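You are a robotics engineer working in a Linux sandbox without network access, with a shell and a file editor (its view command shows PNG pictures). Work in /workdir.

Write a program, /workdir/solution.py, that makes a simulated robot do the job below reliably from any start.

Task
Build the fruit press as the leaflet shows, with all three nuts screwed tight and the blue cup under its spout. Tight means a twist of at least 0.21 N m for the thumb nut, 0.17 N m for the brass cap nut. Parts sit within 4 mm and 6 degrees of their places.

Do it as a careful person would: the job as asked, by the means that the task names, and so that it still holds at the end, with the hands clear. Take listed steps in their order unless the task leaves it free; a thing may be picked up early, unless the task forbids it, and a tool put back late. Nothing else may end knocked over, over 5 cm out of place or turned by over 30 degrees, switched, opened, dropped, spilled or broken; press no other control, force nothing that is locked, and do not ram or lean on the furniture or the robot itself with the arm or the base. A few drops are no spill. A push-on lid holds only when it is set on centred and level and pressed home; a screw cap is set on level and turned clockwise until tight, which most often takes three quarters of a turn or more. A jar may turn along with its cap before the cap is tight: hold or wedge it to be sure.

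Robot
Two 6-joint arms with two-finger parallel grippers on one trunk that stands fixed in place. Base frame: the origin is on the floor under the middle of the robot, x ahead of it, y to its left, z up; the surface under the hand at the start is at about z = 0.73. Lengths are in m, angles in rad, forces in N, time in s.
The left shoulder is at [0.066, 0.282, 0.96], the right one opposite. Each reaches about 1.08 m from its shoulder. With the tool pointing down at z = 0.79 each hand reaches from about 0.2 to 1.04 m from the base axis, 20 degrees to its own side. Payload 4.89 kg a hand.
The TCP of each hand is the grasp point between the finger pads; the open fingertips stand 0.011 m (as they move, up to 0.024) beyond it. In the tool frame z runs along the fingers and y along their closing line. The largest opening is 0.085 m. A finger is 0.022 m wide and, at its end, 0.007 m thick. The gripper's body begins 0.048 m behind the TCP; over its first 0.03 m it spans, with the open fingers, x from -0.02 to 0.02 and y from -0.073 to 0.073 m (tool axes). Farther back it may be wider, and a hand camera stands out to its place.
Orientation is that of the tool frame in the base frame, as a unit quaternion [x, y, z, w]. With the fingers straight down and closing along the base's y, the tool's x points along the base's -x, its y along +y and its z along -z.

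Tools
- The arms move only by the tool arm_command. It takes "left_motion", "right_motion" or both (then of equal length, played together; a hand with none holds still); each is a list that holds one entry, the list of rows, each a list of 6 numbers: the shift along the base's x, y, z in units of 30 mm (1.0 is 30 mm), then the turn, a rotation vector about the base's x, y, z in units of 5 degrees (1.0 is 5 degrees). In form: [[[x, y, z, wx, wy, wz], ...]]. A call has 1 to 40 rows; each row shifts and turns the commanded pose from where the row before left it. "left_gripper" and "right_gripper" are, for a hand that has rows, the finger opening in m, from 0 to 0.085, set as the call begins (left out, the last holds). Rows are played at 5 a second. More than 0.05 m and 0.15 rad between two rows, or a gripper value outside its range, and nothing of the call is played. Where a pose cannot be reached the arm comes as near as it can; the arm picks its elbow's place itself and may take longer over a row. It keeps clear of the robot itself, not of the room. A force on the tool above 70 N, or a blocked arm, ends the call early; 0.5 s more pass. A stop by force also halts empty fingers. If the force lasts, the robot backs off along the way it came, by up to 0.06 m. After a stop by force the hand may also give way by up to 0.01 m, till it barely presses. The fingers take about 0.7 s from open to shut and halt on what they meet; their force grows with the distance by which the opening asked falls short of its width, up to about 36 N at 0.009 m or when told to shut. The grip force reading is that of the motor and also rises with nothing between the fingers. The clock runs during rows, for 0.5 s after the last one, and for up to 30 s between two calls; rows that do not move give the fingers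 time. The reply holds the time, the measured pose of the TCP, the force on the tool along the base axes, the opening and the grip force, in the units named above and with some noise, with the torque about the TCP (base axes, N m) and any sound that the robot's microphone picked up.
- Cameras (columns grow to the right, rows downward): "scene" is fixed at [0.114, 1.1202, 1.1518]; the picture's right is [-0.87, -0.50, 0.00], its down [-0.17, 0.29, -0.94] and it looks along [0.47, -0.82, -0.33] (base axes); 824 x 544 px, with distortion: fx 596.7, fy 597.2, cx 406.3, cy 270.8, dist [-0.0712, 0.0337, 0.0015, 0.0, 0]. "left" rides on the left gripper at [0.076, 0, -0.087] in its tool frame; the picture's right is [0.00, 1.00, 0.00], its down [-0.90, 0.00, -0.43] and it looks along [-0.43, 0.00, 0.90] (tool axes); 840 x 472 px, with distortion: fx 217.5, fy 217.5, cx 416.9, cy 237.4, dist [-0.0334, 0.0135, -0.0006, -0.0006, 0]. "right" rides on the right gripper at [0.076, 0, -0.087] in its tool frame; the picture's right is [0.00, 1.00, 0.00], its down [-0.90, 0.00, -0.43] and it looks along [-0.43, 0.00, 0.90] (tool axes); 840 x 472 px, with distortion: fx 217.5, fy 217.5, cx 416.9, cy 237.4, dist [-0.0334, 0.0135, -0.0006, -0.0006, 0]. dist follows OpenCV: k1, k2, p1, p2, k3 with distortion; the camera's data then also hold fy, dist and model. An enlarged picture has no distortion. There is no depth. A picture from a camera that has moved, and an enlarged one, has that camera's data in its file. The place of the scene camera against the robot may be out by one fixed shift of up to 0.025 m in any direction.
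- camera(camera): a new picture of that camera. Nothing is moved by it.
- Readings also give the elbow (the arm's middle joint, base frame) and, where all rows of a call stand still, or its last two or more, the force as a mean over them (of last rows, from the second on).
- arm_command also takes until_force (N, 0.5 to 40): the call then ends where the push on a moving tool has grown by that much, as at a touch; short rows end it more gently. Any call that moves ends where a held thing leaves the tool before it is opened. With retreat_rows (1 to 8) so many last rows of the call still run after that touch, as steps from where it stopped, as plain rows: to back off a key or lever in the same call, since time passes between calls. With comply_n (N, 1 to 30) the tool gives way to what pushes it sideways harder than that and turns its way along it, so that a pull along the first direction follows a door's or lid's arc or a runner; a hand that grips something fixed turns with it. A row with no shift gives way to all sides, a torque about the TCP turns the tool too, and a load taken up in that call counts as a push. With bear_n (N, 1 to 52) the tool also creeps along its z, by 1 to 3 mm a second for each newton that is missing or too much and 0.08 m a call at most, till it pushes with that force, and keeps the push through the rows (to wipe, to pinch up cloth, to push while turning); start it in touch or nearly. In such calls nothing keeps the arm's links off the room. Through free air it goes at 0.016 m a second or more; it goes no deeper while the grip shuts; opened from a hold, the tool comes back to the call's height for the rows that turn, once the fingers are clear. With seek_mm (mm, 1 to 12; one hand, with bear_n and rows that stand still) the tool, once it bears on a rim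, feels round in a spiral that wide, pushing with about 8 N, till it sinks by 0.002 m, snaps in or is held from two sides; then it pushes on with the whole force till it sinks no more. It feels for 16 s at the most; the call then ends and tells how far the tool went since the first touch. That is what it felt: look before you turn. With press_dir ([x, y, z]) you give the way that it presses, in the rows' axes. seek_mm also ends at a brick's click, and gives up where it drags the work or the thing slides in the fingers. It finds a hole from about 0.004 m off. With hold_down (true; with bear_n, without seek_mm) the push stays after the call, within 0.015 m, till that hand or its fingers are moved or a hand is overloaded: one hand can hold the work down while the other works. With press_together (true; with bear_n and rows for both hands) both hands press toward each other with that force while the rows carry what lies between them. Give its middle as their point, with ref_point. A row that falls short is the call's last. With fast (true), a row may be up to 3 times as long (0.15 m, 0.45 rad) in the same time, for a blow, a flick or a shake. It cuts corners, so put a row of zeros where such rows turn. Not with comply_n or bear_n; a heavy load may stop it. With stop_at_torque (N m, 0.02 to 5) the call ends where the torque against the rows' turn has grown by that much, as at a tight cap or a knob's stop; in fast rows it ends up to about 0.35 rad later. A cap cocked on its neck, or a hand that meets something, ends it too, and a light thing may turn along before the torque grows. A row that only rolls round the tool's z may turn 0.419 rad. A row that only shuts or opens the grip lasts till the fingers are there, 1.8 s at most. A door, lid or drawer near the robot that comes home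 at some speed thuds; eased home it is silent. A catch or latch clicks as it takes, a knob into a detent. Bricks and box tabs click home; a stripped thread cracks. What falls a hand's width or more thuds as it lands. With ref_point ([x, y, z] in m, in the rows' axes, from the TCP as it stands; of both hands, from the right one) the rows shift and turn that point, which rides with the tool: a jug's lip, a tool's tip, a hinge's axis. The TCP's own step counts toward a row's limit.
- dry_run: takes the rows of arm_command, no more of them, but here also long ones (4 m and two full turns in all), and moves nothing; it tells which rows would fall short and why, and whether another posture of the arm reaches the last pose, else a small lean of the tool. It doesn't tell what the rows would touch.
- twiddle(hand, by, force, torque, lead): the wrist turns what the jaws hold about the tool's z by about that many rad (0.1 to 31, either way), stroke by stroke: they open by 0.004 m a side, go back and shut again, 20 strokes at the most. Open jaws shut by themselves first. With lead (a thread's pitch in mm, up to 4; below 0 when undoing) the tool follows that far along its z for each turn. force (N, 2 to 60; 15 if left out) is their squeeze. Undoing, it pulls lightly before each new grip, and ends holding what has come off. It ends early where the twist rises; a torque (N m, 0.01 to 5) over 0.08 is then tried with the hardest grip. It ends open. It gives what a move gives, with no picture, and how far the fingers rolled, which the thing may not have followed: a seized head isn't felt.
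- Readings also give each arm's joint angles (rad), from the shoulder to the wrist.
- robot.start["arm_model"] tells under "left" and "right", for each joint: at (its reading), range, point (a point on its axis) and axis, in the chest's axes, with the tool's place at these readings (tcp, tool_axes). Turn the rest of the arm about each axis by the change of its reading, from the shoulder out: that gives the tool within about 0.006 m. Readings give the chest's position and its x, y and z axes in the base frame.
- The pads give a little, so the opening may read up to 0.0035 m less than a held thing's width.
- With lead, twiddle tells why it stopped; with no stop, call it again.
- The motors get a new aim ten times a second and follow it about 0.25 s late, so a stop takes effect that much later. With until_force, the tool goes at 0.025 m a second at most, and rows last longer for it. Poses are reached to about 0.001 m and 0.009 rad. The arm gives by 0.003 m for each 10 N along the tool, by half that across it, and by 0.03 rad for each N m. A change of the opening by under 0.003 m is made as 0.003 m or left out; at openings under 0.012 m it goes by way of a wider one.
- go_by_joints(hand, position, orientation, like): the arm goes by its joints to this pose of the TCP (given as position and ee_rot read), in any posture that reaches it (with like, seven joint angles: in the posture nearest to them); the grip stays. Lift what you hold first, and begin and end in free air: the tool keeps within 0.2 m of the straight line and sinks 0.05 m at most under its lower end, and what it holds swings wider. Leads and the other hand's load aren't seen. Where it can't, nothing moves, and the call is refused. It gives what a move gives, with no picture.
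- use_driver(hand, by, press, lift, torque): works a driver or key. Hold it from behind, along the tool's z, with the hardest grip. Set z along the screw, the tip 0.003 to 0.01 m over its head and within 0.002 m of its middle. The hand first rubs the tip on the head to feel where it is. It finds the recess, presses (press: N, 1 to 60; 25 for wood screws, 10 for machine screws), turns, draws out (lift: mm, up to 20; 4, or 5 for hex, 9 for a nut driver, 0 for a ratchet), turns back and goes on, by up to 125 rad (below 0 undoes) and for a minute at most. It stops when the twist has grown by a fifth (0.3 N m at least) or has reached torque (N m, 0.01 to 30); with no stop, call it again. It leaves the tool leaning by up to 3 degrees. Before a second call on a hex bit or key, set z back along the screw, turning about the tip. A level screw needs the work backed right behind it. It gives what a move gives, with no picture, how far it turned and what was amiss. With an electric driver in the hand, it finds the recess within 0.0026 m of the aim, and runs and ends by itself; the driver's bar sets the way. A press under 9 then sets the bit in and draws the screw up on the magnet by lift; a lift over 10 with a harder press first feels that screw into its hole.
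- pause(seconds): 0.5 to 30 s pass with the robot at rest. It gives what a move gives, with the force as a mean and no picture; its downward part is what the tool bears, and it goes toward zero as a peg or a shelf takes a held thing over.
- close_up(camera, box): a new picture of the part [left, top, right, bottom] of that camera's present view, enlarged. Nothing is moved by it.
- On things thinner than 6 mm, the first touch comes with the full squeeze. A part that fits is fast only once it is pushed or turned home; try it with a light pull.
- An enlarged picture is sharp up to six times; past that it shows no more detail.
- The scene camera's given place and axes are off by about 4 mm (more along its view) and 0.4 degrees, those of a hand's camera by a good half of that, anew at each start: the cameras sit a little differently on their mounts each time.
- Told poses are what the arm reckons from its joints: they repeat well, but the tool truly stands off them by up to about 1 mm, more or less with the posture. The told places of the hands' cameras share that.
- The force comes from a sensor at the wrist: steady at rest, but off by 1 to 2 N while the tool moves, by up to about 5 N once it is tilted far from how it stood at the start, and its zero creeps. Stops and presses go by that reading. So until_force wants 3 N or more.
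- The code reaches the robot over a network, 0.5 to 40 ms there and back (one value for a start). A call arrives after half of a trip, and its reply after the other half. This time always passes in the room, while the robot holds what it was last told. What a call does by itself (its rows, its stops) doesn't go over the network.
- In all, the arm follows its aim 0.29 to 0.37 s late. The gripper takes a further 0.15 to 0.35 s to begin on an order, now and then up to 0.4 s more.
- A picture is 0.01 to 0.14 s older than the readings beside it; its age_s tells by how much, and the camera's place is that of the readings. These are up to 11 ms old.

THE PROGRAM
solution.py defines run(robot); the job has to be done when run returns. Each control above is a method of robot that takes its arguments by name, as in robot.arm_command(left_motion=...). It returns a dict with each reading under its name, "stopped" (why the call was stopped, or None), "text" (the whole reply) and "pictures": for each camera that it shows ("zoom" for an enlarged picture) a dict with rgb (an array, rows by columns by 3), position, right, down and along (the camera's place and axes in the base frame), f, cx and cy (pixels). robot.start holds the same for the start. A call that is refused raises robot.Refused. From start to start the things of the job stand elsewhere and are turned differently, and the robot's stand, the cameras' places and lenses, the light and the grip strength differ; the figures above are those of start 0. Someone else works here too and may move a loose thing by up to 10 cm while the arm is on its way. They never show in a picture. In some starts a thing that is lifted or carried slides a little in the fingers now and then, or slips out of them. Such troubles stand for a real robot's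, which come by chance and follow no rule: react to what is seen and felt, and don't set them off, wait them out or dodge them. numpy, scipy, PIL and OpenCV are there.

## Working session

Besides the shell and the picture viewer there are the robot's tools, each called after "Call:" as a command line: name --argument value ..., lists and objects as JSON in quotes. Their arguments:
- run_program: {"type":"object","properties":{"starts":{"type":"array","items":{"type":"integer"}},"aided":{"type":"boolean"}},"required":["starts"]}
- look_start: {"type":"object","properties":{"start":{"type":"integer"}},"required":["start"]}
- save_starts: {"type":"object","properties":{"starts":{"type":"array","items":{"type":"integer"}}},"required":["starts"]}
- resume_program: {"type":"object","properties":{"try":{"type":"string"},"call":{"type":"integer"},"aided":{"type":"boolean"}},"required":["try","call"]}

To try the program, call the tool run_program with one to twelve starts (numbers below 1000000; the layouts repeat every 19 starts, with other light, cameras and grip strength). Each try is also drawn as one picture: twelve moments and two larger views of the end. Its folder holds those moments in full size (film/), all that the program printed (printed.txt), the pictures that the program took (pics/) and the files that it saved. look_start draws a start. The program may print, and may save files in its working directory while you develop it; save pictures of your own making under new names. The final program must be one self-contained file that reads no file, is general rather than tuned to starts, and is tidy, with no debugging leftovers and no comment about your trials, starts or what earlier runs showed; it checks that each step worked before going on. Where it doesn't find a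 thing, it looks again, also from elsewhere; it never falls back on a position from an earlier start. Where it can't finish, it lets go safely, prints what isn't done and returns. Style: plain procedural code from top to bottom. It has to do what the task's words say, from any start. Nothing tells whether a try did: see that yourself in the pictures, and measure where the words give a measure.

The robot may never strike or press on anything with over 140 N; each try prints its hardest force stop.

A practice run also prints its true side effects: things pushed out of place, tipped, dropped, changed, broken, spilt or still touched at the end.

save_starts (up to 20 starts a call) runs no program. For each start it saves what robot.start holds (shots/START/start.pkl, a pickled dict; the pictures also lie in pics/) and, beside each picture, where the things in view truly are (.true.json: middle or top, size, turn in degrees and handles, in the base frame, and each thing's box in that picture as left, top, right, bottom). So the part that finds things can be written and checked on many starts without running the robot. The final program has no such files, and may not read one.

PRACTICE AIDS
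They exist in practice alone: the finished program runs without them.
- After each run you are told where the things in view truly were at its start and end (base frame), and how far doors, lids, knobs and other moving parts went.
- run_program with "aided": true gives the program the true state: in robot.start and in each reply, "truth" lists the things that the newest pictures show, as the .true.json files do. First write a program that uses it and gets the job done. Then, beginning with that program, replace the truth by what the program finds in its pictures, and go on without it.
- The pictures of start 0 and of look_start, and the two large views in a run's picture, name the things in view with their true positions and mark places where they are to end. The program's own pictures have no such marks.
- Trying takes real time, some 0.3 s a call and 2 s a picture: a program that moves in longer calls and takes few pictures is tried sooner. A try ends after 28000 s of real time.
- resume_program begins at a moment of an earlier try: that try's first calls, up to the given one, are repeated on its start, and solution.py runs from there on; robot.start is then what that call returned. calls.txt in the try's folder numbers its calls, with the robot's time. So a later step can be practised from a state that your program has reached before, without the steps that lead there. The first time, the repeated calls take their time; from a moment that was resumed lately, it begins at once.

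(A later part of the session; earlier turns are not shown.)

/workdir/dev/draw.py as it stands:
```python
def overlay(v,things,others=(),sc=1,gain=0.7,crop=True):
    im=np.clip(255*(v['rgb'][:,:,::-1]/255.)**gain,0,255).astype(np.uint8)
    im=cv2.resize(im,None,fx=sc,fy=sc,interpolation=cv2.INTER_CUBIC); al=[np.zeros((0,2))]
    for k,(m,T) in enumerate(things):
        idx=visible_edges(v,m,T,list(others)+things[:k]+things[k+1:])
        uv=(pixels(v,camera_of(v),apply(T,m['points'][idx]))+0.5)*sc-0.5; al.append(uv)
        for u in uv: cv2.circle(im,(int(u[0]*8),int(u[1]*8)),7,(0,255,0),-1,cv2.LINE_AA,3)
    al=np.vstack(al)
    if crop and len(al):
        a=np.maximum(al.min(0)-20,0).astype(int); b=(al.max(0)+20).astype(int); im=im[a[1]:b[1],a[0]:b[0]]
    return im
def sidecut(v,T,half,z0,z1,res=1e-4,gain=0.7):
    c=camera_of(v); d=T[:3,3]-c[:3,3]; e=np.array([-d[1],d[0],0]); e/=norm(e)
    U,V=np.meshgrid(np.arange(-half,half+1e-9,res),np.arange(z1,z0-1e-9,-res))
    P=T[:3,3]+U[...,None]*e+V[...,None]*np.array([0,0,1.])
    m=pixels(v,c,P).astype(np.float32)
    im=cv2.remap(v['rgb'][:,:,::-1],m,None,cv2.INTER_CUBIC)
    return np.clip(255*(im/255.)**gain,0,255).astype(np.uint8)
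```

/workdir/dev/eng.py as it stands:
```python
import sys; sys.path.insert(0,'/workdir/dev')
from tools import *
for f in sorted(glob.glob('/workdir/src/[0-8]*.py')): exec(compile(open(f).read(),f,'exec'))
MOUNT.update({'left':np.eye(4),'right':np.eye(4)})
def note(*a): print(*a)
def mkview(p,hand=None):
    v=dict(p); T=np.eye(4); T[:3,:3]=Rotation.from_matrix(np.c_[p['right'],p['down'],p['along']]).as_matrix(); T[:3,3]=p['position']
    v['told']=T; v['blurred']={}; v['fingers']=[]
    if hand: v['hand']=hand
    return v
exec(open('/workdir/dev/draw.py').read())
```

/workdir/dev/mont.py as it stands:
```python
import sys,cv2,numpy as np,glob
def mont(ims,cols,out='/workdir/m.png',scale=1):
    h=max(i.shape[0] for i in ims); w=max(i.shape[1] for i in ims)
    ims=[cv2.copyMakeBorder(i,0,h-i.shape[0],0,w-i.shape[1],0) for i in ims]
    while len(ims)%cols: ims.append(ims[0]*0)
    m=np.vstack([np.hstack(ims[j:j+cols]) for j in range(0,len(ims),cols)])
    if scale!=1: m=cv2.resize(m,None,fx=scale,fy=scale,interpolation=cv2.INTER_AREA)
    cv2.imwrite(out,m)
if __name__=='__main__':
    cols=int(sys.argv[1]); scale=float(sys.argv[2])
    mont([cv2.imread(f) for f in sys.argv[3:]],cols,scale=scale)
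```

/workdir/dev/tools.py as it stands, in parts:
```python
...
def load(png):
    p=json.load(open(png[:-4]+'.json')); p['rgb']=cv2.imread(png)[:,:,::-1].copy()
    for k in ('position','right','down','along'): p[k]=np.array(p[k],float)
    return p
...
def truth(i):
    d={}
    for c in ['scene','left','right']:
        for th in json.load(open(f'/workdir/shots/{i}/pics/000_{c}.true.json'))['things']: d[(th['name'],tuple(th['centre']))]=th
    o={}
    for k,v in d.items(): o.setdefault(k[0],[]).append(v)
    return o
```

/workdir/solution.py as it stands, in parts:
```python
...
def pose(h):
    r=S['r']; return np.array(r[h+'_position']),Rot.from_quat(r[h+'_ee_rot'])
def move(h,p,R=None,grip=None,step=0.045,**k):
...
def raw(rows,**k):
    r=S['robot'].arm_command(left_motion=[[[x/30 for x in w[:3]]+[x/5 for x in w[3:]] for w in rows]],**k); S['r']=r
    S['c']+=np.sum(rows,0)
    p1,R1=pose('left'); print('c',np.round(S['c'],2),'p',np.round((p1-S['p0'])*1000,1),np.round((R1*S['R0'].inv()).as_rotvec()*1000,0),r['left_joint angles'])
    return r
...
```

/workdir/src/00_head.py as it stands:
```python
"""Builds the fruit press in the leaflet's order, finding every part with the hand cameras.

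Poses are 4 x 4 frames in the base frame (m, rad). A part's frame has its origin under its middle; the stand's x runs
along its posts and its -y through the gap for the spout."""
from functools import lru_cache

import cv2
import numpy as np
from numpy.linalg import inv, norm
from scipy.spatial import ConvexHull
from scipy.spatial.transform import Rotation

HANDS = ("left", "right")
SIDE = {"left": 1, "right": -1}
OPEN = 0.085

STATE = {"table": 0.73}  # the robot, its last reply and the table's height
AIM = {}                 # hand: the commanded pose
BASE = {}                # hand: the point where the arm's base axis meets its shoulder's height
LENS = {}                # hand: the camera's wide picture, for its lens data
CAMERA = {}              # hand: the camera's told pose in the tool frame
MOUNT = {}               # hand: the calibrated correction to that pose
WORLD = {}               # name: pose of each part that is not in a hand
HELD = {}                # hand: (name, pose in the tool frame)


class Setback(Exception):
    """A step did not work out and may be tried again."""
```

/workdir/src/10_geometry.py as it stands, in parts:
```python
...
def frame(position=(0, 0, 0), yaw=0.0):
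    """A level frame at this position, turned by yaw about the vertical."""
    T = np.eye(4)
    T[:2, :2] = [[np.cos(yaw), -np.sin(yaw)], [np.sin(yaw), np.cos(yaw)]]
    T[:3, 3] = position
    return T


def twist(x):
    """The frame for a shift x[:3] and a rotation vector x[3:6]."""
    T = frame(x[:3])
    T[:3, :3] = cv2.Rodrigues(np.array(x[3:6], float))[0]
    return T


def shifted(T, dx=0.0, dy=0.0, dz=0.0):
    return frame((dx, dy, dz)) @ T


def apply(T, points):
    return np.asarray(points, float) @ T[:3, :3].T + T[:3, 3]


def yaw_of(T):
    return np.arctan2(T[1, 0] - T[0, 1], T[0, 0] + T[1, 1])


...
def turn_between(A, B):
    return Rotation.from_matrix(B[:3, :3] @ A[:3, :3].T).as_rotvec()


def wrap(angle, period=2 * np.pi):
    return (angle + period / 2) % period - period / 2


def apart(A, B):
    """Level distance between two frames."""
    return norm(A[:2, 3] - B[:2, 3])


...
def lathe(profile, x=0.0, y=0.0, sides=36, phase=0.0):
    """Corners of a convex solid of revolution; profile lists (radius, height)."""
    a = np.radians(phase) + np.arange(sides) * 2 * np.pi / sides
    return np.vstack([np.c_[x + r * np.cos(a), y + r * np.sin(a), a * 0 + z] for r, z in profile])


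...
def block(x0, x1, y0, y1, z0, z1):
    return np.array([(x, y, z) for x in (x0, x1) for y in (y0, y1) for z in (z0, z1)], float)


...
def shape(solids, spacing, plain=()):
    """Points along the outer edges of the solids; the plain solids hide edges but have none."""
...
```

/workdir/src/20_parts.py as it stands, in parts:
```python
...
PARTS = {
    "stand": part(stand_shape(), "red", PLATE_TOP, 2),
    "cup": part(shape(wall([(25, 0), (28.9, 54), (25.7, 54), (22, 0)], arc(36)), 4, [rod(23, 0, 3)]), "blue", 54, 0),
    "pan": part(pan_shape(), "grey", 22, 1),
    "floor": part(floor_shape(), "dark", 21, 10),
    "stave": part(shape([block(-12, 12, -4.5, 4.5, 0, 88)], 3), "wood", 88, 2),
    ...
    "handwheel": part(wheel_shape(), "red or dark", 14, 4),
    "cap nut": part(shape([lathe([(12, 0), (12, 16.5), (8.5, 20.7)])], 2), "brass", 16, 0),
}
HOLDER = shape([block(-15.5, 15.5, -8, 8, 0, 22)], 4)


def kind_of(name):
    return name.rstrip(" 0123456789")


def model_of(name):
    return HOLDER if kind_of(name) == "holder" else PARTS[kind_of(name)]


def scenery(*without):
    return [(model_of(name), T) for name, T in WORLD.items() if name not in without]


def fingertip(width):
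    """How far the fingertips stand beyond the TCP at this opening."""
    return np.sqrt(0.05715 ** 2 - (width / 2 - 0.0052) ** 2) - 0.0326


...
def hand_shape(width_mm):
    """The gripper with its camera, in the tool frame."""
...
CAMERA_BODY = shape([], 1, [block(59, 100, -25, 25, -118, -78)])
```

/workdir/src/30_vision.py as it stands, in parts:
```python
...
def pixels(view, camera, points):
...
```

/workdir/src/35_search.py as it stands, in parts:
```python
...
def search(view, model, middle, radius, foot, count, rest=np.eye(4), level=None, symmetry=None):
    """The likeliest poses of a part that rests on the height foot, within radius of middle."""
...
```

```bash
cd /workdir; ls runs/*/pics | head -80; cat runs/005_start4/calls.txt | head -30; cat runs/004_start4/calls.txt | head
```

```text
runs/002_start0/pics:
000_left.json
000_left.png
000_right.json
000_right.png
000_scene.json
000_scene.png
001_zoom.json
001_zoom.png
002_zoom.json
002_zoom.png
003_zoom.json
003_zoom.png
004_zoom.json
004_zoom.png
005_zoom.json
005_zoom.png
006_zoom.json
006_zoom.png
007_zoom.json
007_zoom.png
008_zoom.json
008_zoom.png

runs/003_start4/pics:
000_left.json
000_left.png
000_right.json
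000_right.png
000_scene.json
000_scene.png

runs/004_start4/pics:
000_left.json
000_left.png
000_right.json
000_right.png
000_scene.json
000_scene.png
002_zoom.json
002_zoom.png
006_zoom.json
006_zoom.png
008_zoom.json
008_zoom.png
010_zoom.json
010_zoom.png
011_zoom.json
011_zoom.png

runs/005_start4/pics:
000_left.json
000_left.png
000_right.json
000_right.png
000_scene.json
000_scene.png
002_zoom.json
002_zoom.png
006_zoom.json
006_zoom.png
008_zoom.json
008_zoom.png
010_zoom.json
010_zoom.png
014_left.json
014_left.png
015_zoom.json
015_zoom.png
017_right.json
017_right.png
018_zoom.json
018_zoom.png
020_zoom.json
020_zoom.png
021_zoom.json
021_zoom.png
022_zoom.json
022_zoom.png

1 1.5 s arm_command
2 1.5 s close_up
3 3.6 s arm_command
4 5.7 s arm_command
5 5.7 s close_up
6 7.4 s arm_command
7 7.4 s close_up
8 9.3 s arm_command
9 9.3 s close_up
10 11.0 s arm_command
11 12.5 s arm_command
12 12.5 s camera
13 12.6 s close_up
14 14.4 s arm_command
15 14.5 s camera
16 14.5 s close_up
17 15.8 s arm_command
18 15.8 s close_up
19 15.8 s close_up
20 15.8 s close_up
1 1.5 s arm_command
2 1.5 s close_up
3 3.6 s arm_command
4 5.7 s arm_command
5 5.7 s close_up
6 7.4 s arm_command
7 7.4 s close_up
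8 9.3 s arm_command
9 9.3 s close_up
10 9.4 s close_up
```

```bash
cd /workdir; python dev/mont.py 2 1 shots/0/pics/000_left.png shots/0/pics/000_right.png shots/13/pics/000_left.png shots/13/pics/000_right.png shots/16/pics/000_left.png shots/16/pics/000_right.png
```

```text
(no output)
```

View /workdir/m.png

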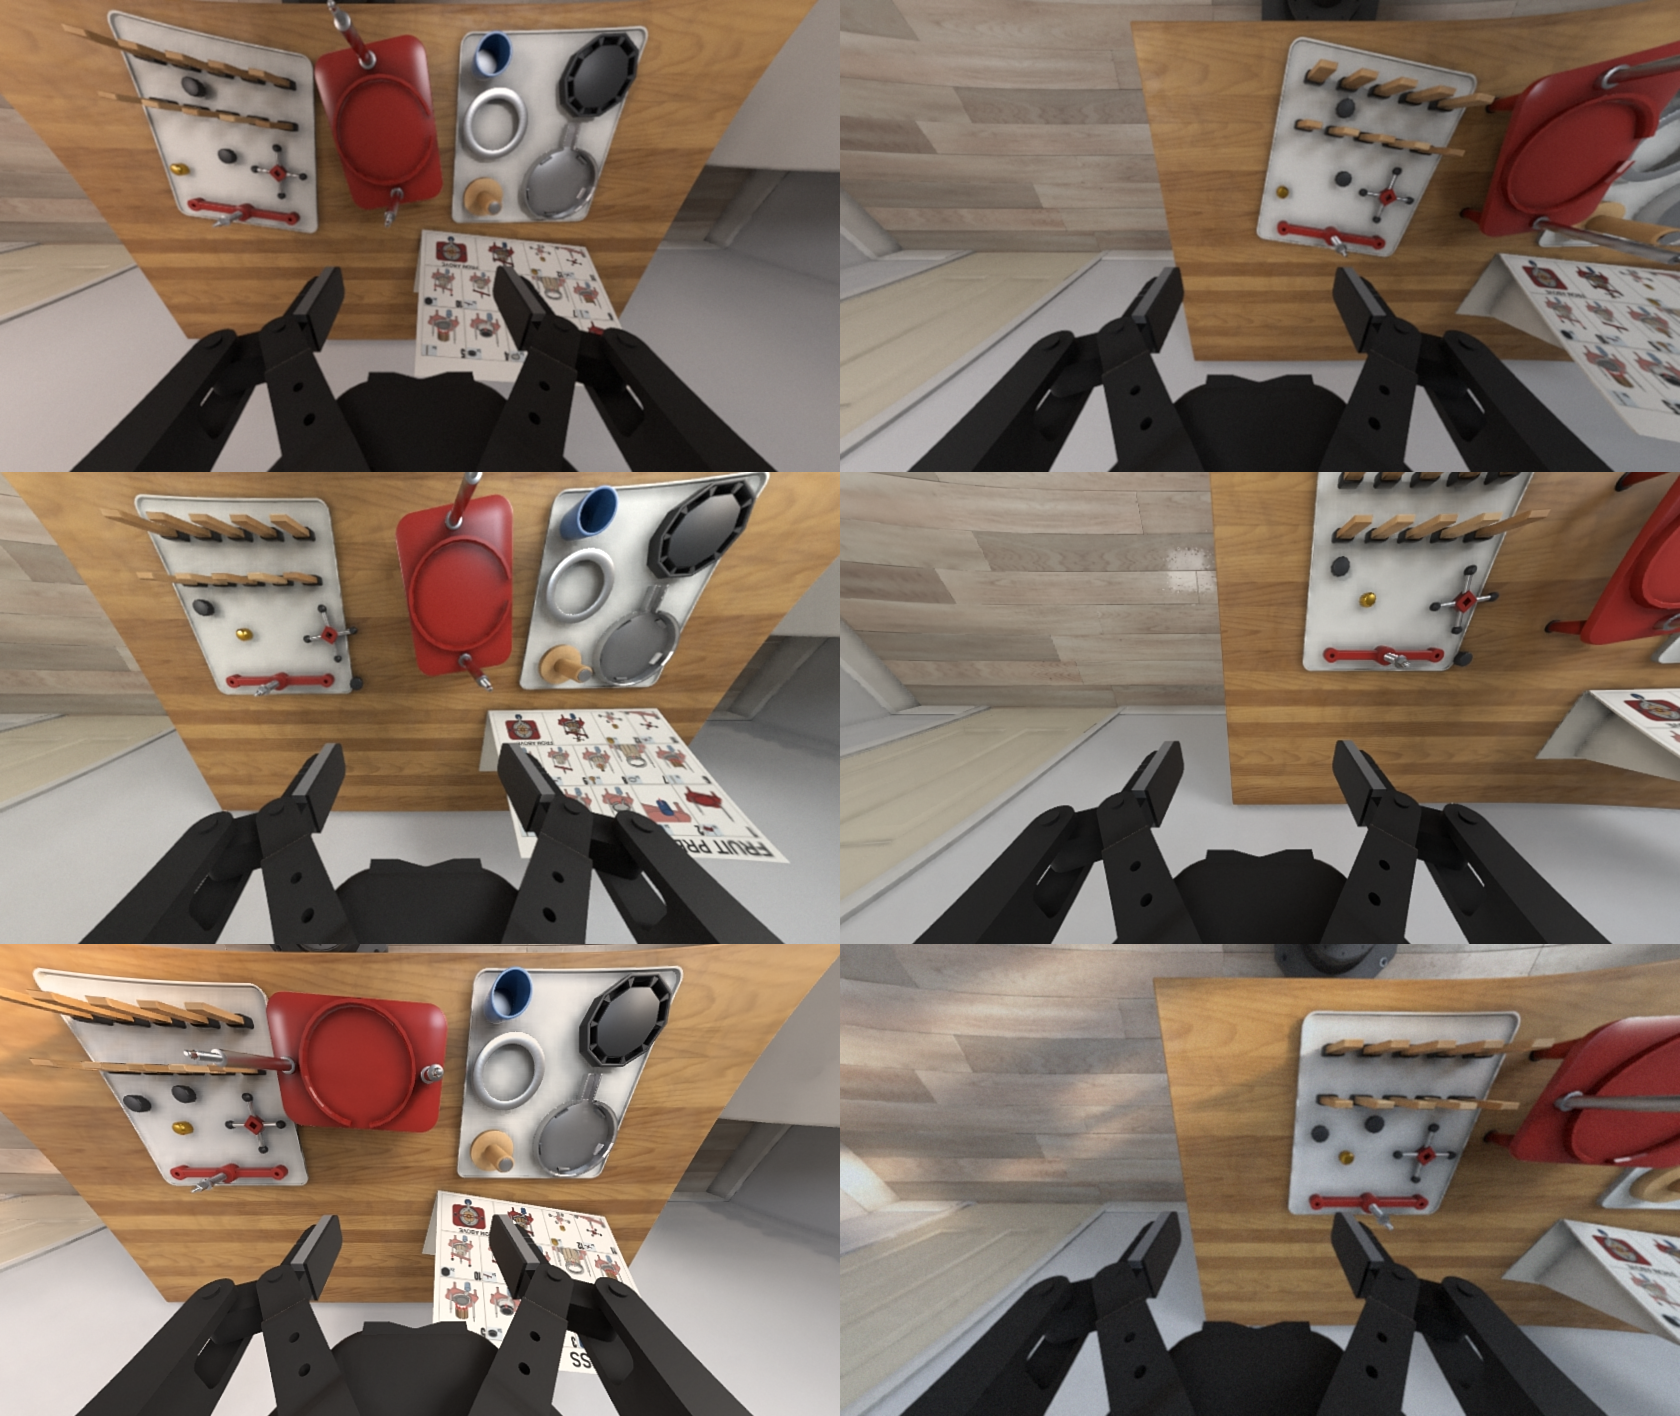

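```bash
cd /workdir; cat runs/005_start4/pics/015_zoom.json runs/005_start4/pics/014_left.json | tr -d ' \n'; echo
python - <<'E'
import re
s=open('src/00_head.py').read()
a=s.index('STATE = {'); b=s.index('class Setback')
s=s[:a]+'''STATE = {}     # the robot, the table's height and the map of its bare top
READINGS = {}  # the robot's newest readings
BASE = {}      # hand: where the arm's base axis meets its shoulder's height
LENS = {}      # hand: the camera's wide picture, for its lens data
CAMERA = {}    # hand: the camera's told pose in the tool frame
MOUNT = {}     # hand: the calibrated correction to that pose
WORLD = {}     # name: pose of each part that is not in a hand
HELD = {}      # hand: (name, pose in the tool frame)
BUILT = []     # the names of the parts that are in place


'''+s[b:]
open('src/00_head.py','w').write(s)
s=open('src/20_parts.py').read()
s=s.replace('"brass", 16, 0)','"brass", 17, 0)')
s=s.replace('''HOLDER = shape([block(-15.5, 15.5, -8, 8, 0, 22)], 4)
''','''FIXTURES = {"holder": shape([block(-15.5, 15.5, -8, 8, 0, 22)], 4),
            "leaflet": shape([], 1, [block(z / 3, 150, -200, 200, 0, z + 30) for z in range(0, 240, 30)])}
''').replace('''    return HOLDER if kind_of(name) == "holder" else PARTS[kind_of(name)]
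''','''    return FIXTURES.get(kind_of(name)) or PARTS[kind_of(name)]
''')
open('src/20_parts.py','w').write(s)
E
cat > src/40_room.py <<'E'


# ---------------------------------------------------------------- room for the arms

DOWN = np.diag([-1.0, 1.0, -1.0, 1.0])
MAP_CELL, MAP_CORNER, MAP_SIZE = 0.002, np.array([0.0, -0.8]), (600, 900)
UPPER_ARM, FOREARM, LINK_RADIUS = 0.425, 0.392, 0.055
BALL = LINK_RADIUS / 1000 * lathe([(1000 * np.sin(a), -1000 * np.cos(a)) for a in (0.15, 0.4, 0.7, 1.0, 1.5)], sides=13)


def cells(points):
    """Rows and columns of these points on the maps."""
    column, row = np.clip(np.round((points[:, :2] - MAP_CORNER) / MAP_CELL), 0, np.subtract(MAP_SIZE, 1)).T
    return row.astype(np.int32), column.astype(np.int32)


def disc(radius):
    return cv2.getStructuringElement(cv2.MORPH_ELLIPSE, (2 * round(radius / MAP_CELL) + 1,) * 2)


def height_map(margin, *without):
    """The top of everything that is known to stand on the table, widened by margin."""
    heights = np.full(MAP_SIZE[::-1], STATE["table"], np.float32)
    solids = [apply(T, solid) for model, T in scenery(*without) for solid in model["solids"]]
    for corners in sorted(solids, key=lambda c: c[:, 2].max()):
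        cv2.fillConvexPoly(heights, cv2.convexHull(np.c_[cells(corners)[::-1]]), float(corners[:, 2].max()))
    return cv2.dilate(heights, disc(margin))


@lru_cache(None)
def hand_points(width_mm):
    """Points all over the surface of the gripper and its camera, in the tool frame."""
    points = []
    for model in (hand_shape(width_mm), CAMERA_BODY):
        for corners, (planes, _, _) in zip(model["solids"], model["bodies"]):
            axes = [np.linspace(a, b, int((b - a) / 0.005) + 2) for a, b in zip(corners.min(0), corners.max(0))]
            grid = np.stack(np.meshgrid(*axes), -1).reshape(-1, 3)
            depth = -(grid @ planes[:, :3].T + planes[:, 3]).max(1)
            points += [corners, grid[(depth > -1e-6) & (depth < 0.003)]]
    return np.vstack(points)


def heading(hand, point):
    """The direction of the arm's plane while its wrist is over this point."""
    d = point[:2] - BASE[hand][:2]
    return np.arctan2(d[1], d[0]) + SIDE[hand] * np.arcsin(min(1, 0.134 / norm(d)))


def posture(hand, T):
    """The tool's lean (a rotation vector) and roll, both against the arm's heading."""
    M = frame(yaw=-heading(hand, T[:3, 3] - 0.242 * T[:3, 2])) @ T @ DOWN
    return turn_between(frame(yaw=yaw_of(M)), M), yaw_of(M)


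def arm_points(hand, T):
    """Points on the underside of wrist and forearm, or None if the pose is out of reach."""
    centre = T[:3, 3] - 0.242 * T[:3, 2]
    ahead, left, up = frame(yaw=heading(hand, centre))[:3, :3].T
    axis = np.cross(T[:3, 2], left)
    inner = centre - 0.1 * axis / norm(axis)
    outer = inner + 0.127 * SIDE[hand] * left
    r, h = (outer - BASE[hand]) @ ahead, (outer - BASE[hand]) @ up
    span = np.hypot(r, h)
    lean, roll = posture(hand, T)
    if not 0.2 < span < UPPER_ARM + FOREARM - 0.008 or abs(roll) > 2.9 - norm(lean) / 2:
        return None
    rise = np.arctan2(h, r) + np.arccos((UPPER_ARM ** 2 + span ** 2 - FOREARM ** 2) / (2 * UPPER_ARM * span))
    elbow = BASE[hand] + UPPER_ARM * (np.cos(rise) * ahead + np.sin(rise) * up)
    line = np.vstack([np.linspace(centre, inner, 8), np.linspace(inner, outer, 10), np.linspace(outer, elbow, 28)])
    return (line[:, None] + BALL).reshape(-1, 3)


def headroom(hand, T, width, heights, load=None):
    """The least height of arm, hand and load (name, pose in the tool) over the map; -inf if out of reach."""
    arm = arm_points(hand, T)
    if arm is None:
        return -np.inf
    points = [arm, apply(T, hand_points(round(width * 1000)))]
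    if load:
        points.append(apply(T @ load[1], np.vstack([model_of(load[0])[key] for key in ("points", "corners")])))
    points = np.vstack(points)
    return (points[:, 2] - heights[cells(points)]).min()


def poses_between(hand, start, goal):
    """Poses along the straight line, with the roll kept inside the wrist's range."""
    (lean0, roll0), (lean1, roll1) = posture(hand, start), posture(hand, goal)
    wrist0, wrist1 = (T[:3, 3] - 0.242 * T[:3, 2] for T in (start, goal))
    turn = abs(roll1 - roll0 + heading(hand, wrist1) - heading(hand, wrist0)) + norm(lean1 - lean0)
    count = int(max(apart(start, goal) / 0.035, turn / 0.125)) + 1
    return [frame(start[:3, 3] + s * (goal - start)[:3, 3], heading(hand, wrist0 + s * (wrist1 - wrist0)))
            @ twist(np.r_[0, 0, 0, lean0 + s * (lean1 - lean0)]) @ frame(yaw=roll0 + s * (roll1 - roll0)) @ DOWN
            for s in np.linspace(0, 1, count + 1)]


def route(hand, start, goal, width, load=None):
    """Poses that rise from start, pass over everything and end straight above goal; None if there are none."""
    line = poses_between(hand, start, goal)
    for margin, above in ((0.024, 0.025), (0.018, 0.015)):
        heights = height_map(margin)
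        lifts = np.zeros(len(line))
        for _ in range(2):
            lifts += [np.clip(above - headroom(hand, shifted(T, dz=dz), width, heights, load), 0, 1)
                      for T, dz in zip(line, lifts)]
        z = lifts + [T[2, 3] for T in line]
        z = np.minimum(np.maximum.accumulate(z), np.maximum.accumulate(z[::-1])[::-1])
        z = np.maximum(z, np.maximum(np.r_[z[1:], 0], np.r_[0, z[:-1]]))
        poses = [shifted(T, dz=height - T[2, 3]) for T, height in zip(line, z)]
        if all(arm_points(hand, T) is not None for T in poses):
            return poses
    return None
E
cat > dev/t_reach.py <<'E'
from eng import *
import time
BASE.update(left=np.array([0.06,0.42,0.96]),right=np.array([0.06,-0.42,0.96])); STATE['table']=0.73
def down(p,yaw): return frame(p,yaw)@DOWN
def ok(hand,p,w,H):
    return max(headroom(hand,down(p,y),w,H) for y in np.radians(np.arange(-180,180,30)))
for i in range(19):
    t=truth(i); WORLD.clear()
    s=t['fruit press stand'][0]; 
    yaw=np.radians([-170,-92,19,165,-91,-90,-90,158,161,166,-158,-16,-86,-170,-3,-90,86,-92,160][i])
    S=frame(list(s['centre'][:2])+[0.73],yaw); WORLD['stand']=S
    vr=mkview(load(f'/workdir/shots/{i}/pics/000_right.png'),'right'); c=S[:2,3]
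    f={k:search(vr,PARTS[k],c+(0,-0.3),0.25,0.735,n) for k,n in (('crossbar',1),('handwheel',1),('thumb nut',2),('cap nut',1))}
    H=height_map(0.004); o=f'{i:2d} ({c[0]:.2f},{c[1]:.2f}) '
    st=[np.array(x['centre']) for x in t['wooden stave']]
    o+='staves L %d/%d '%(sum(ok('left',(p[0],p[1],0.86),0.02,H)>0 for p in st),len(st))
    def tag(pick,places,H):
        r=''
        for h in HANDS:
            r+=h[0].upper()+('p' if ok(h,pick,0.04,H)>0 else '-')+''.join('s' if ok(h,p,0.04,H)>0 else '-' for p in places)+' '
        return r
    o+='| bar '+tag(list(f['crossbar'][0][0][:2,3])+[0.85],[list(c)+[1.08]],H)
    WORLD['crossbar']=S@frame((0,0,0.2)); H=height_map(0.004)
    for T,_ in f['thumb nut']: o+='| nut '+tag(list(T[:2,3])+[0.765],[apply(S,(x,0,0.29)) for x in (-.106,.106)],H)
    for k in ('handwheel','cap nut'): o+='| '+k[:4]+' '+(tag(list(f[k][0][0][:2,3])+[0.763],[list(c)+[1.08]],H) if f[k] else '?')
    print(o)
E
sed -i 's/^MOUNT.update/STATE["table"]=0.73\nMOUNT.update/' dev/eng.py; cd dev; python t_reach.py
```

```text
{"position":[0.625,0.5192,1.0249],"right":[-0.0021,1.0,0.0053],"down":[0.7618,-0.0019,0.6478],"along":[0.6478,0.0054,-0.7618],"f":631.5,"cx":465.4,"cy":244.0,"age_s":0.024}{"position":[0.6251,0.5192,1.0248],"right":[-0.0021,1.0,0.0052],"down":[0.762,-0.0019,0.6477],"along":[0.6477,0.0053,-0.762],"f":217.5,"cx":416.9,"cy":237.4,"fy":217.5,"dist":[-0.0334,0.0135,-0.0006,-0.0006,0],"model":"radial","age_s":0.027}
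 0 (0.53,0.25) staves L 10/10 | bar Lps Rps | nut Lpss Rp-s | nut Lpss Rp-s | hand Lps Rps | cap  ?
 1 (0.67,0.15) staves L 10/10 | bar L-s R-- | nut Lpss Rp-s | nut L-ss Rp-s | hand L-s Rp- | cap  ?
 2 (0.67,0.25) staves L 10/10 | bar Lps Rp- | nut Lpss Rps- | nut Lpss Rps- | hand L-s Rp- | cap  ?
 3 (0.46,0.15) staves L 10/10 | bar Lps Rps | nut Lpss Rpss | nut Lpss Rpss | hand Lps Rps | cap  ?
 4 (0.55,0.24) staves L 10/10 | bar Lps Rps | nut Lpss Rp-s | nut Lpss Rp-s | hand L-s R-s | cap  ?
 5 (0.61,0.25) staves L 10/10 | bar Lps Rp- | nut Lpss Rp-s | nut Lpss Rp-s | hand L-s Rp- | cap  ?
 6 (0.61,0.20) staves L 10/10 | bar Lps Rps | nut Lpss Rp-s | nut Lpss Rp-s | hand L-s Rps | cap  Lps Rps 
 7 (0.56,0.15) staves L 10/10 | bar Lps Rps | nut Lpss Rpss | nut Lpss Rpss | hand L-s R-s | cap  ?
 8 (0.50,0.24) staves L 10/10 | bar Lps Rps | nut Lpss Rpss | nut Lpss Rpss | hand Lps Rps | cap  ?
 9 (0.50,0.32) staves L 10/10 | bar Lps Rp- | nut Lpss Rp-s | nut Lpss Rp-s | hand Lps Rp- | cap  Lps Rp- 
10 (0.47,0.14) staves L 10/10 | bar Lps Rps | nut Lpss Rpss | nut Lpss Rpss | hand Lps Rps | cap  ?
11 (0.54,0.19) staves L 10/10 | bar Lps Rps | nut Lpss Rpss | nut Lpss Rpss | hand L-s Rps | cap  ?
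12 (0.49,0.25) staves L 10/10 | bar Lps Rps | nut Lpss Rp-s | nut Lpss Rp-s | hand L-s Rps | cap  Lps Rps 
13 (0.52,0.27) staves L 10/10 | bar Lps Rps | nut Lpss Rp-s | nut Lpss Rp-s | hand Lps Rps | cap  ?
14 (0.42,0.19) staves L 10/10 | bar Lps Rps | nut Lpss Rpss | nut Lpss Rpss | hand Lps Rps | cap  ?
15 (0.52,0.25) staves L 10/10 | bar Lps Rps | nut Lpss Rp-s | nut Lpss Rp-s | hand L-s R-s | cap  Lps Rps 
16 (0.54,0.25) staves L 10/10 | bar Lps Rps | nut Lpss Rps- | nut Lpss Rps- | hand Lps Rps | cap  ?
17 (0.53,0.25) staves L 10/10 | bar Lps Rps | nut Lpss Rp-s | nut Lpss Rp-s | hand L-s Rps | cap  ?
18 (0.52,0.15) staves L 10/10 | bar Lps Rps | nut Lpss Rpss | nut Lpss Rpss | hand Lps Rps | cap  Lps Rps 
```

```bash
cd /workdir; cat > src/45_motion.py <<'E'


# ---------------------------------------------------------------- moving and looking

STILL = [0.0] * 6


def call(control, **arguments):
    reply = getattr(STATE["robot"], control)(**arguments)
    READINGS.update(reply)
    return reply


def tool(hand):
    T = frame(READINGS[hand + "_position"])
    T[:3, :3] = Rotation.from_quat(READINGS[hand + "_ee_rot"]).as_matrix()
    return T


def opening(hand):
    return float(np.clip(READINGS[hand + "_width"], 0, OPEN))


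def pointing_down(hand, position, roll=0.0):
    return frame(position, heading(hand, np.array(position)) + roll) @ DOWN


def rows_between(start, goal, pace):
    shift, turn = (goal - start)[:3, 3], turn_between(start, goal)
    count = int(max(norm(shift) / pace, norm(turn) / 0.145)) + 1
    return [[float(v) for v in np.r_[shift / 0.03, turn / np.radians(5)] / count]] * count


def play(hand, rows, width=None, **options):
    """Plays the rows and returns the reason if they were stopped."""
    if width is not None:
        options[hand + "_gripper"] = float(width)
    for k in range(0, len(rows), 40):
        stopped = call("arm_command", **{hand + "_motion": [rows[k:k + 40]]}, **options)["stopped"]
        if stopped:
            return stopped
    return None


def glide(hand, goal, pace=0.02, width=None, **options):
    """Goes straight to the goal, by at most pace a row."""
    return play(hand, rows_between(tool(hand), goal, pace) + [STILL], width, **options)


def rise(hand, height, pace=0.02):
    return glide(hand, shifted(tool(hand), dz=height), pace)


def set_fingers(hand, width):
    play(hand, [STILL] * 2, width)


def travel(hand, goal, width=None):
    """Goes over everything to the goal, where the fingers have this opening."""
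    start = tool(hand)
    poses = route(hand, start, goal, opening(hand), HELD.get(hand))
    if poses is None:
        raise Setback(f"the {hand} arm has no way there")
    rows = rows_between(start, poses[0], 0.035) + [STILL] * int(poses[0][2, 3] > start[2, 3] + 0.02)
    for a, b in zip(poses, poses[1:]):
        rows += rows_between(a, b, 0.048)
    rows += [STILL] * int(poses[-1][2, 3] > goal[2, 3] + 0.02) + rows_between(poses[-1], goal, 0.035) + [STILL] * 2
    narrower = width is not None and width < opening(hand) + 0.003
    if play(hand, rows, width if narrower else None) or norm((tool(hand) - goal)[:3, 3]) > 0.006:
        raise Setback(f"the {hand} arm was held up on its way")
    if width is not None and not narrower:
        set_fingers(hand, width)


def park(hand):
    home = pointing_down(hand, BASE[hand] + (0.34, 0.24 * SIDE[hand], 0.18))
    if apart(tool(hand), home) > 0.02:
        travel(hand, home)


def take_turn(hand):
    """Gets the other arm out of this one's way."""
    park(HANDS[hand == "left"])


def as_view(hand, picture):
    told = frame(picture["position"])
    told[:3, :3] = Rotation.from_matrix(np.c_[picture["right"], picture["down"], picture["along"]]).as_matrix()
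    fingers = [(hand_shape(round(opening(hand) * 1000)), tool(hand))]
    return dict(picture, told=told, hand=hand, blurred={}, fingers=fingers)


def look(hand, points):
    """A picture by the hand's camera, enlarged round these points."""
    size = np.array(LENS[hand]["rgb"].shape[1::-1], float)
    uv = pixels(LENS[hand], tool(hand) @ CAMERA[hand] @ MOUNT[hand], points)
    low, high = np.clip(uv.min(0) - 10, 0, size), np.clip(uv.max(0) + 10, 0, size)
    half = size * np.clip(((high - low) / size).max(), 1 / 6, 1) / 2
    middle = np.clip((low + high) / 2, half, size - half)
    box = [int(round(v)) for v in np.r_[middle - half, middle + half]]
    return as_view(hand, call("close_up", camera=hand, box=box)["pictures"]["zoom"])


def look_at(hand, name, T):
    return look(hand, apply(T, model_of(name)["corners"]))


def around(point, radius, height=0.0):
    return point + rod(radius, 0, height, sides=12)


def look_over(hand, spot, radius, height=0.33, roll=None):
    """A picture of the table within radius of the spot, from as nearly above it as the arm gets."""
    take_turn(hand)
    heights = height_map(0.015)
    toward_base = (BASE[hand][:2] - spot) / norm(BASE[hand][:2] - spot)
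    for back in np.arange(0, 0.25, 0.04):
        for lift in (0, 0.05, 0.1, 0.15):
            eye = np.r_[spot + back * toward_base, STATE["table"] + height + lift]
            T = frame(eye, 0 if roll is None else heading(hand, eye) + roll) @ frame((0.045, 0, 0)) @ DOWN
            if headroom(hand, T, OPEN, heights, HELD.get(hand)) > 0.015:
                travel(hand, T, None if hand in HELD else OPEN)
                return look(hand, around(np.r_[spot, STATE["table"]], radius, 0.06))
    raise Setback("a place is out of the arm's sight")


def feel_down(hand, depth, force=4.0):
    """Lowers the hand gently by up to depth and tells whether it touched."""
    return bool(glide(hand, shifted(tool(hand), dz=-depth), 0.002, until_force=force))


def begin(robot):
    for record in (STATE, READINGS, WORLD, HELD, BUILT):
        record.clear()
    STATE.update(robot=robot, table=0.73)
    READINGS.update(robot.start)
    for hand in HANDS:
        BASE[hand] = np.add(robot.start["chest position"], robot.start["arm_model"][hand]["point"][0])
        LENS[hand] = as_view(hand, robot.start["pictures"][hand])
        CAMERA[hand] = inv(tool(hand)) @ LENS[hand]["told"]
        MOUNT[hand] = np.eye(4)
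E
cat > dev/hooks.py <<'E'


# ================= dev hooks
import pickle as _pk, time as _time, os as _os, json as _json, traceback as _tb
_LOG = open('log.txt', 'w', buffering=1)
_N = [0]
_T0 = _time.time()
def note(*a):
    print(*[np.round(x, 2) if isinstance(x, (float, np.ndarray)) else x for x in a], file=_LOG)
def _mm(A, B):
    return '[%.1f %.1f %.1f | %.1f %.1f %.1f]' % tuple(np.r_[(B - A)[:3, 3] * 1000, np.degrees(turn_between(A, B))])
_call = call
def call(control, **a):
    r = _call(control, **a); _N[0] += 1
    if control not in ('close_up', 'camera'):
        h = a.get('hand') or ('left' if 'left_motion' in a else 'right')
        o = {k: (round(v, 4) if isinstance(v, float) else v) for k, v in a.items() if 'motion' not in k}
        note('    #%d %.0fs %s %s n=%d' % (_N[0], r['time'], control[:3], h[0], len(a.get(h + '_motion', [[]])[0])), o or '', r[h + '_position'], 'F', r[h + '_wrist_force'], 'w', str(r[h + '_width']), str(r[h + '_gripper_force']), (r['stopped'] or '')[:160],
             *[l for l in r['text'].split('\n') if 'sound' in l or 'hear' in l or (control == 'twiddle' and not l.startswith(('left_', 'right_', 'chest', 'time', 'left j', 'right j')))])
    return r
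exec(open('/workdir/dev/draw.py').read())
def keep(tag, views, things, others=()):
    _os.makedirs('ov', exist_ok=True)
    for k, v in enumerate(views):
        cv2.imwrite('ov/%04d_%s_%d.jpg' % (_N[0], tag.replace(' ', ''), k), overlay(v, list(things), others, crop=False), [1, 85])
def strip(v):
    return dict(v, blurred={})
E
cat > dev/build.py <<'E'
import sys,glob
src=''.join(open(f).read() for f in sorted(glob.glob('/workdir/src/[0-8]*.py')))
extra=''.join(open('/workdir/dev/'+f).read() for f in sys.argv[1:])
open('/workdir/solution.py','w').write(src+extra)
compile(src+extra,'solution.py','exec'); print(len(src.split('\n')),'lines')
E
cat > dev/x_gather.py <<'E'

def run(robot):
    begin(robot); D={'start':[strip(LENS[h]) for h in HANDS]}
    t=_time.process_time()
    T,s=search(LENS['left'],PARTS['stand'],np.array([0.55,0.15]),0.35,0.73,1)[0]
    c=[fit([LENS['left']],PARTS['stand'],T@frame(yaw=a),[.01,.01,.003,0,0,.05],(0.006,0.003)) for a in (0,np.pi)]
    note('stand',s,[x[1] for x in c],_time.process_time()-t)
    S=max(c,key=lambda x:x[1])[0]; WORLD['stand']=S; c=S[:2,3]
    D['right']=[strip(look_over('right',c+(0,-0.3),0.19)),strip(look_over('right',c+(0.06,-0.36),0.19,0.25,0.5))]
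    D['left']=[strip(look_over('left',c+(0,0.3),0.19)),strip(look_over('left',c,0.19))]
    top=apply(S,(0,0,0.069))
    travel('left',frame(top+(0,0,0.04),wrap(yaw_of(S),np.pi)+np.pi/2*(1 if wrap(yaw_of(S),np.pi)<0 else -1))@DOWN,0)
    feel_down('left',0.03); D['touch']=tool('left')
    note('plate',tool('left')[2,3]*1000-fingertip(0)*1000, fingertip(0)*1000)
    post=min((apply(S,(x,0,0.232)) for x in (-.106,.106)),key=lambda p:norm(p-BASE['left']))
    D['cal']=[]
    for roll in (-2.4,-0.8,0.8,2.4):
        travel('left',pointing_down('left',post+(0,0,0.055),roll),0.06)
        a=tool('left')
        D['cal']+=[strip(look('left',around(post-(0,0,0.05),0.012,0.05))),strip(look_at('left','stand',S))]
        note(_mm(pointing_down('left',post+(0,0,0.055),roll),a),_mm(a,tool('left')))
    D['S']=S; D['BASE']=dict(BASE); D['CAMERA']=dict(CAMERA)
    _pk.dump(D,open('D.pkl','wb')); note('real',_time.time()-_T0)
E
python dev/build.py hooks.py x_gather.py
```

```text
733 lines
```

Call:
run_program --starts '[0,1,13]'

```text
start 0: the program ran to its end; ended at 49 s after 25 calls; force stops 0; side effects: none; picture: runs/009_start0/film.png
truly, at the start (base frame, m): fruit press stand middle [0.53, 0.254, 0.846], turned -170.0 degrees; tasting cup middle [0.414, 0.433, 0.762], turned -89.0 degrees; juice pan middle [0.608, 0.619, 0.746], turned -89.0 degrees; basket floor middle [0.438, 0.636, 0.745], turned -89.0 degrees; wooden stave middle [0.444, 0.071, 0.779], turned -99.0 degrees; wooden stave middle [0.435, 0.015, 0.779], turned -99.0 degrees; wooden stave middle [0.425, -0.04, 0.779], turned -99.0 degrees; wooden stave middle [0.416, -0.095, 0.779], turned -99.0 degrees; wooden stave middle [0.407, -0.15, 0.779], turned -99.0 degrees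; wooden stave middle [0.513, 0.059, 0.779], turned -99.0 degrees; wooden stave middle [0.504, 0.004, 0.779], turned -99.0 degrees; wooden stave middle [0.494, -0.051, 0.779], turned -99.0 degrees; wooden stave middle [0.485, -0.106, 0.779], turned -99.0 degrees; wooden stave middle [0.476, -0.162, 0.779], turned -99.0 degrees; basket hoop middle [0.513, 0.461, 0.745], turned -89.0 degrees; press plunger middle [0.655, 0.457, 0.78], turned -89.0 degrees
truly, at the end (base frame, m): fruit press stand middle [0.53, 0.254, 0.846], turned -170.0 degrees; tasting cup middle [0.414, 0.433, 0.762], turned -89.0 degrees; juice pan middle [0.608, 0.619, 0.746], turned -89.0 degrees; basket floor middle [0.438, 0.636, 0.745], turned -89.0 degrees; wooden stave middle [0.444, 0.071, 0.779], turned -99.0 degrees; wooden stave middle [0.435, 0.015, 0.779], turned -99.0 degrees; wooden stave middle [0.425, -0.04, 0.779], turned -99.0 degrees; wooden stave middle [0.416, -0.095, 0.779], turned -99.0 degrees; wooden stave middle [0.407, -0.15, 0.779], turned -99.0 degrees; wooden stave middle [0.513, 0.059, 0.779], turned -99.0 degrees; wooden stave middle [0.504, 0.004, 0.779], turned -99.0 degrees; wooden stave middle [0.494, -0.051, 0.779], turned -99.0 degrees; wooden stave middle [0.485, -0.106, 0.779], turned -99.0 degrees; wooden stave middle [0.476, -0.162, 0.779], turned -99.0 degrees; basket hoop middle [0.513, 0.461, 0.745], turned -89.0 degrees; press plunger middle [0.655, 0.457, 0.78], turned -89.0 degrees

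start 1: the program ran to its end; ended at 51 s after 25 calls; force stops 0; side effects: none; picture: runs/009_start1/film.png
truly, at the start (base frame, m): fruit press stand middle [0.671, 0.154, 0.846], turned -92.0 degrees; tasting cup middle [0.515, 0.35, 0.762], turned -90.0 degrees; juice pan middle [0.712, 0.533, 0.746], turned -90.0 degrees; basket floor middle [0.542, 0.553, 0.745], turned -90.0 degrees; wooden stave middle [0.521, -0.053, 0.779], turned -94.0 degrees; wooden stave middle [0.518, -0.109, 0.779], turned -94.0 degrees; wooden stave middle [0.514, -0.165, 0.779], turned -94.0 degrees; wooden stave middle [0.51, -0.221, 0.779], turned -94.0 degrees; wooden stave middle [0.507, -0.277, 0.779], turned -94.0 degrees; wooden stave middle [0.591, -0.058, 0.779], turned -94.0 degrees; wooden stave middle [0.588, -0.113, 0.779], turned -94.0 degrees; wooden stave middle [0.584, -0.169, 0.779], turned -94.0 degrees; wooden stave middle [0.58, -0.225, 0.779], turned -94.0 degrees; wooden stave middle [0.577, -0.281, 0.779], turned -94.0 degrees; basket hoop middle [0.615, 0.377, 0.745], turned -90.0 degrees; press plunger middle [0.757, 0.37, 0.78], turned -90.0 degrees
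truly, at the end (base frame, m): fruit press stand middle [0.671, 0.154, 0.846], turned -92.0 degrees; tasting cup middle [0.515, 0.35, 0.762], turned -90.0 degrees; juice pan middle [0.712, 0.533, 0.746], turned -90.0 degrees; basket floor middle [0.542, 0.553, 0.745], turned -90.0 degrees; wooden stave middle [0.521, -0.053, 0.779], turned -94.0 degrees; wooden stave middle [0.518, -0.109, 0.779], turned -94.0 degrees; wooden stave middle [0.514, -0.165, 0.779], turned -94.0 degrees; wooden stave middle [0.51, -0.221, 0.779], turned -94.0 degrees; wooden stave middle [0.507, -0.277, 0.779], turned -94.0 degrees; wooden stave middle [0.591, -0.058, 0.779], turned -94.0 degrees; wooden stave middle [0.588, -0.113, 0.779], turned -94.0 degrees; wooden stave middle [0.584, -0.169, 0.779], turned -94.0 degrees; wooden stave middle [0.58, -0.225, 0.779], turned -94.0 degrees; wooden stave middle [0.577, -0.281, 0.779], turned -94.0 degrees; basket hoop middle [0.615, 0.377, 0.745], turned -90.0 degrees; press plunger middle [0.757, 0.37, 0.78], turned -90.0 degrees

start 13: the program ran to its end; ended at 52 s after 25 calls; force stops 0; side effects: none; picture: runs/009_start13/film.png
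truly, at the start (base frame, m): fruit press stand middle [0.523, 0.27, 0.846], turned -170.0 degrees; tasting cup middle [0.404, 0.473, 0.762], turned -89.0 degrees; juice pan middle [0.597, 0.66, 0.746], turned -89.0 degrees; basket floor middle [0.427, 0.677, 0.745], turned -89.0 degrees; wooden stave middle [0.419, 0.001, 0.779], turned -90.0 degrees; wooden stave middle [0.419, -0.055, 0.779], turned -90.0 degrees; wooden stave middle [0.419, -0.111, 0.779], turned -90.0 degrees; wooden stave middle [0.419, -0.167, 0.779], turned -90.0 degrees; wooden stave middle [0.419, -0.223, 0.779], turned -90.0 degrees; wooden stave middle [0.489, 0.001, 0.779], turned -90.0 degrees; wooden stave middle [0.489, -0.055, 0.779], turned -90.0 degrees; wooden stave middle [0.489, -0.111, 0.779], turned -90.0 degrees; wooden stave middle [0.489, -0.167, 0.779], turned -90.0 degrees; wooden stave middle [0.489, -0.223, 0.779], turned -90.0 degrees; basket hoop middle [0.503, 0.502, 0.745], turned -89.0 degrees; press plunger middle [0.65, 0.51, 0.78], turned -95.0 degrees
truly, at the end (base frame, m): fruit press stand middle [0.523, 0.27, 0.846], turned -170.0 degrees; tasting cup middle [0.404, 0.473, 0.762], turned -89.0 degrees; juice pan middle [0.597, 0.66, 0.746], turned -89.0 degrees; basket floor middle [0.427, 0.677, 0.745], turned -89.0 degrees; wooden stave middle [0.419, 0.001, 0.779], turned -90.0 degrees; wooden stave middle [0.419, -0.055, 0.779], turned -90.0 degrees; wooden stave middle [0.419, -0.111, 0.779], turned -90.0 degrees; wooden stave middle [0.419, -0.167, 0.779], turned -90.0 degrees; wooden stave middle [0.419, -0.223, 0.779], turned -90.0 degrees; wooden stave middle [0.489, 0.001, 0.779], turned -90.0 degrees; wooden stave middle [0.489, -0.055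, 0.779], turned -90.0 degrees; wooden stave middle [0.489, -0.111, 0.779], turned -90.0 degrees; wooden stave middle [0.489, -0.167, 0.779], turned -90.0 degrees; wooden stave middle [0.489, -0.223, 0.779], turned -90.0 degrees; basket hoop middle [0.503, 0.502, 0.745], turned -89.0 degrees; press plunger middle [0.65, 0.51, 0.78], turned -95.0 degrees
```

```bash
cd /workdir; cat runs/009_start1/log.txt; grep -h -E "^(stand|plate|real)" runs/009_start{0,13}/log.txt; python - <<'E'
import pickle,sys; sys.path.insert(0,'dev')
from mont import mont
D=pickle.load(open('runs/009_start13/D.pkl','rb'))
mont([v['rgb'][:,:,::-1] for v in D['right']+D['left']+D['cal'][:4]],2,scale=0.85)
E
```

```text
stand 1.02 [np.float64(0.6078427962359297), np.float64(0.623793509280027)] 1.84
    #1 7s arm l n=20  [0.4001, 0.6609, 1.1401] F [0.1, 0.1, -0.1] w 0.0853 0.1 
    #2 10s arm r n=12 {'right_gripper': 0.085} [0.7157, -0.1445, 1.0601] F [-0.2, -0.2, 0.1] w 0.0853 0.0 
    #4 12s arm r n=9 {'right_gripper': 0.085} [0.7672, -0.1782, 0.9803] F [0.0, 0.1, 0.0] w 0.0853 0.1 
    #6 17s arm r n=22  [0.3996, -0.6604, 1.141] F [0.3, 0.4, -0.4] w 0.0853 0.0 
    #7 21s arm l n=15 {'left_gripper': 0.085} [0.7159, 0.4557, 1.06] F [-0.4, 0.5, 0.1] w 0.0853 0.1 
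    #9 24s arm l n=13 {'left_gripper': 0.085} [0.7155, 0.1561, 1.06] F [-0.2, 0.1, 0.4] w 0.0853 0.1 
    #11 28s arm l n=12 {'left_gripper': 0.0} [0.6711, 0.156, 0.8345] F [-0.5, 0.6, 0.3] w 0.0 19.2 
    #12 31s arm l n=17 {'until_force': 4.0} [0.6707, 0.1558, 0.8238] F [-0.7, -0.1, 0.8] w 0.0 19.3 stopped in row 8 (left hand): the force on the tool changed by as much as was asked; the commanded pose now lies on the row's line, as far along as the tool got
plate 799.49 24.31
    #13 36s arm l n=25  [0.6749, 0.2617, 1.0125] F [-0.3, -0.1, 0.1] w 0.0 19.1 
    #14 38s arm l n=2 {'left_gripper': 0.06} [0.6749, 0.2617, 1.0125] F [-0.5, -0.5, 0.5] w 0.0604 0.1 
[-0.7 0.1 0.1 | -0.0 -0.3 0.2] [0.0 0.0 0.0 | 0.0 0.0 0.0]
    #17 42s arm l n=17 {'left_gripper': 0.06} [0.6755, 0.2617, 1.0122] F [-0.7, -0.2, -0.1] w 0.0604 0.0 
[-0.1 0.1 -0.2 | -0.1 -0.2 0.0] [0.0 0.0 0.0 | 0.0 0.0 0.0]
    #20 47s arm l n=17 {'left_gripper': 0.06} [0.6757, 0.2618, 1.0121] F [0.0, 0.4, -0.4] w 0.0604 0.1 
[0.1 0.2 -0.3 | -0.1 -0.0 0.1] [0.0 0.0 0.0 | 0.0 0.0 0.0]
    #23 51s arm l n=17 {'left_gripper': 0.06} [0.6758, 0.2617, 1.0121] F [-0.4, 0.3, -0.4] w 0.0604 0.1 
[0.2 0.1 -0.3 | 0.0 0.0 -0.0] [0.0 0.0 0.0 | 0.0 0.0 0.0]
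real 40.68
stand 0.99 [np.float64(0.6558402210071226), np.float64(0.6671812095857517)] 1.84
plate 799.49 24.31
real 38.51
stand 1.04 [np.float64(0.6653494392535076), np.float64(0.6716522742833156)] 1.83
plate 799.59 24.31
real 42.05
```

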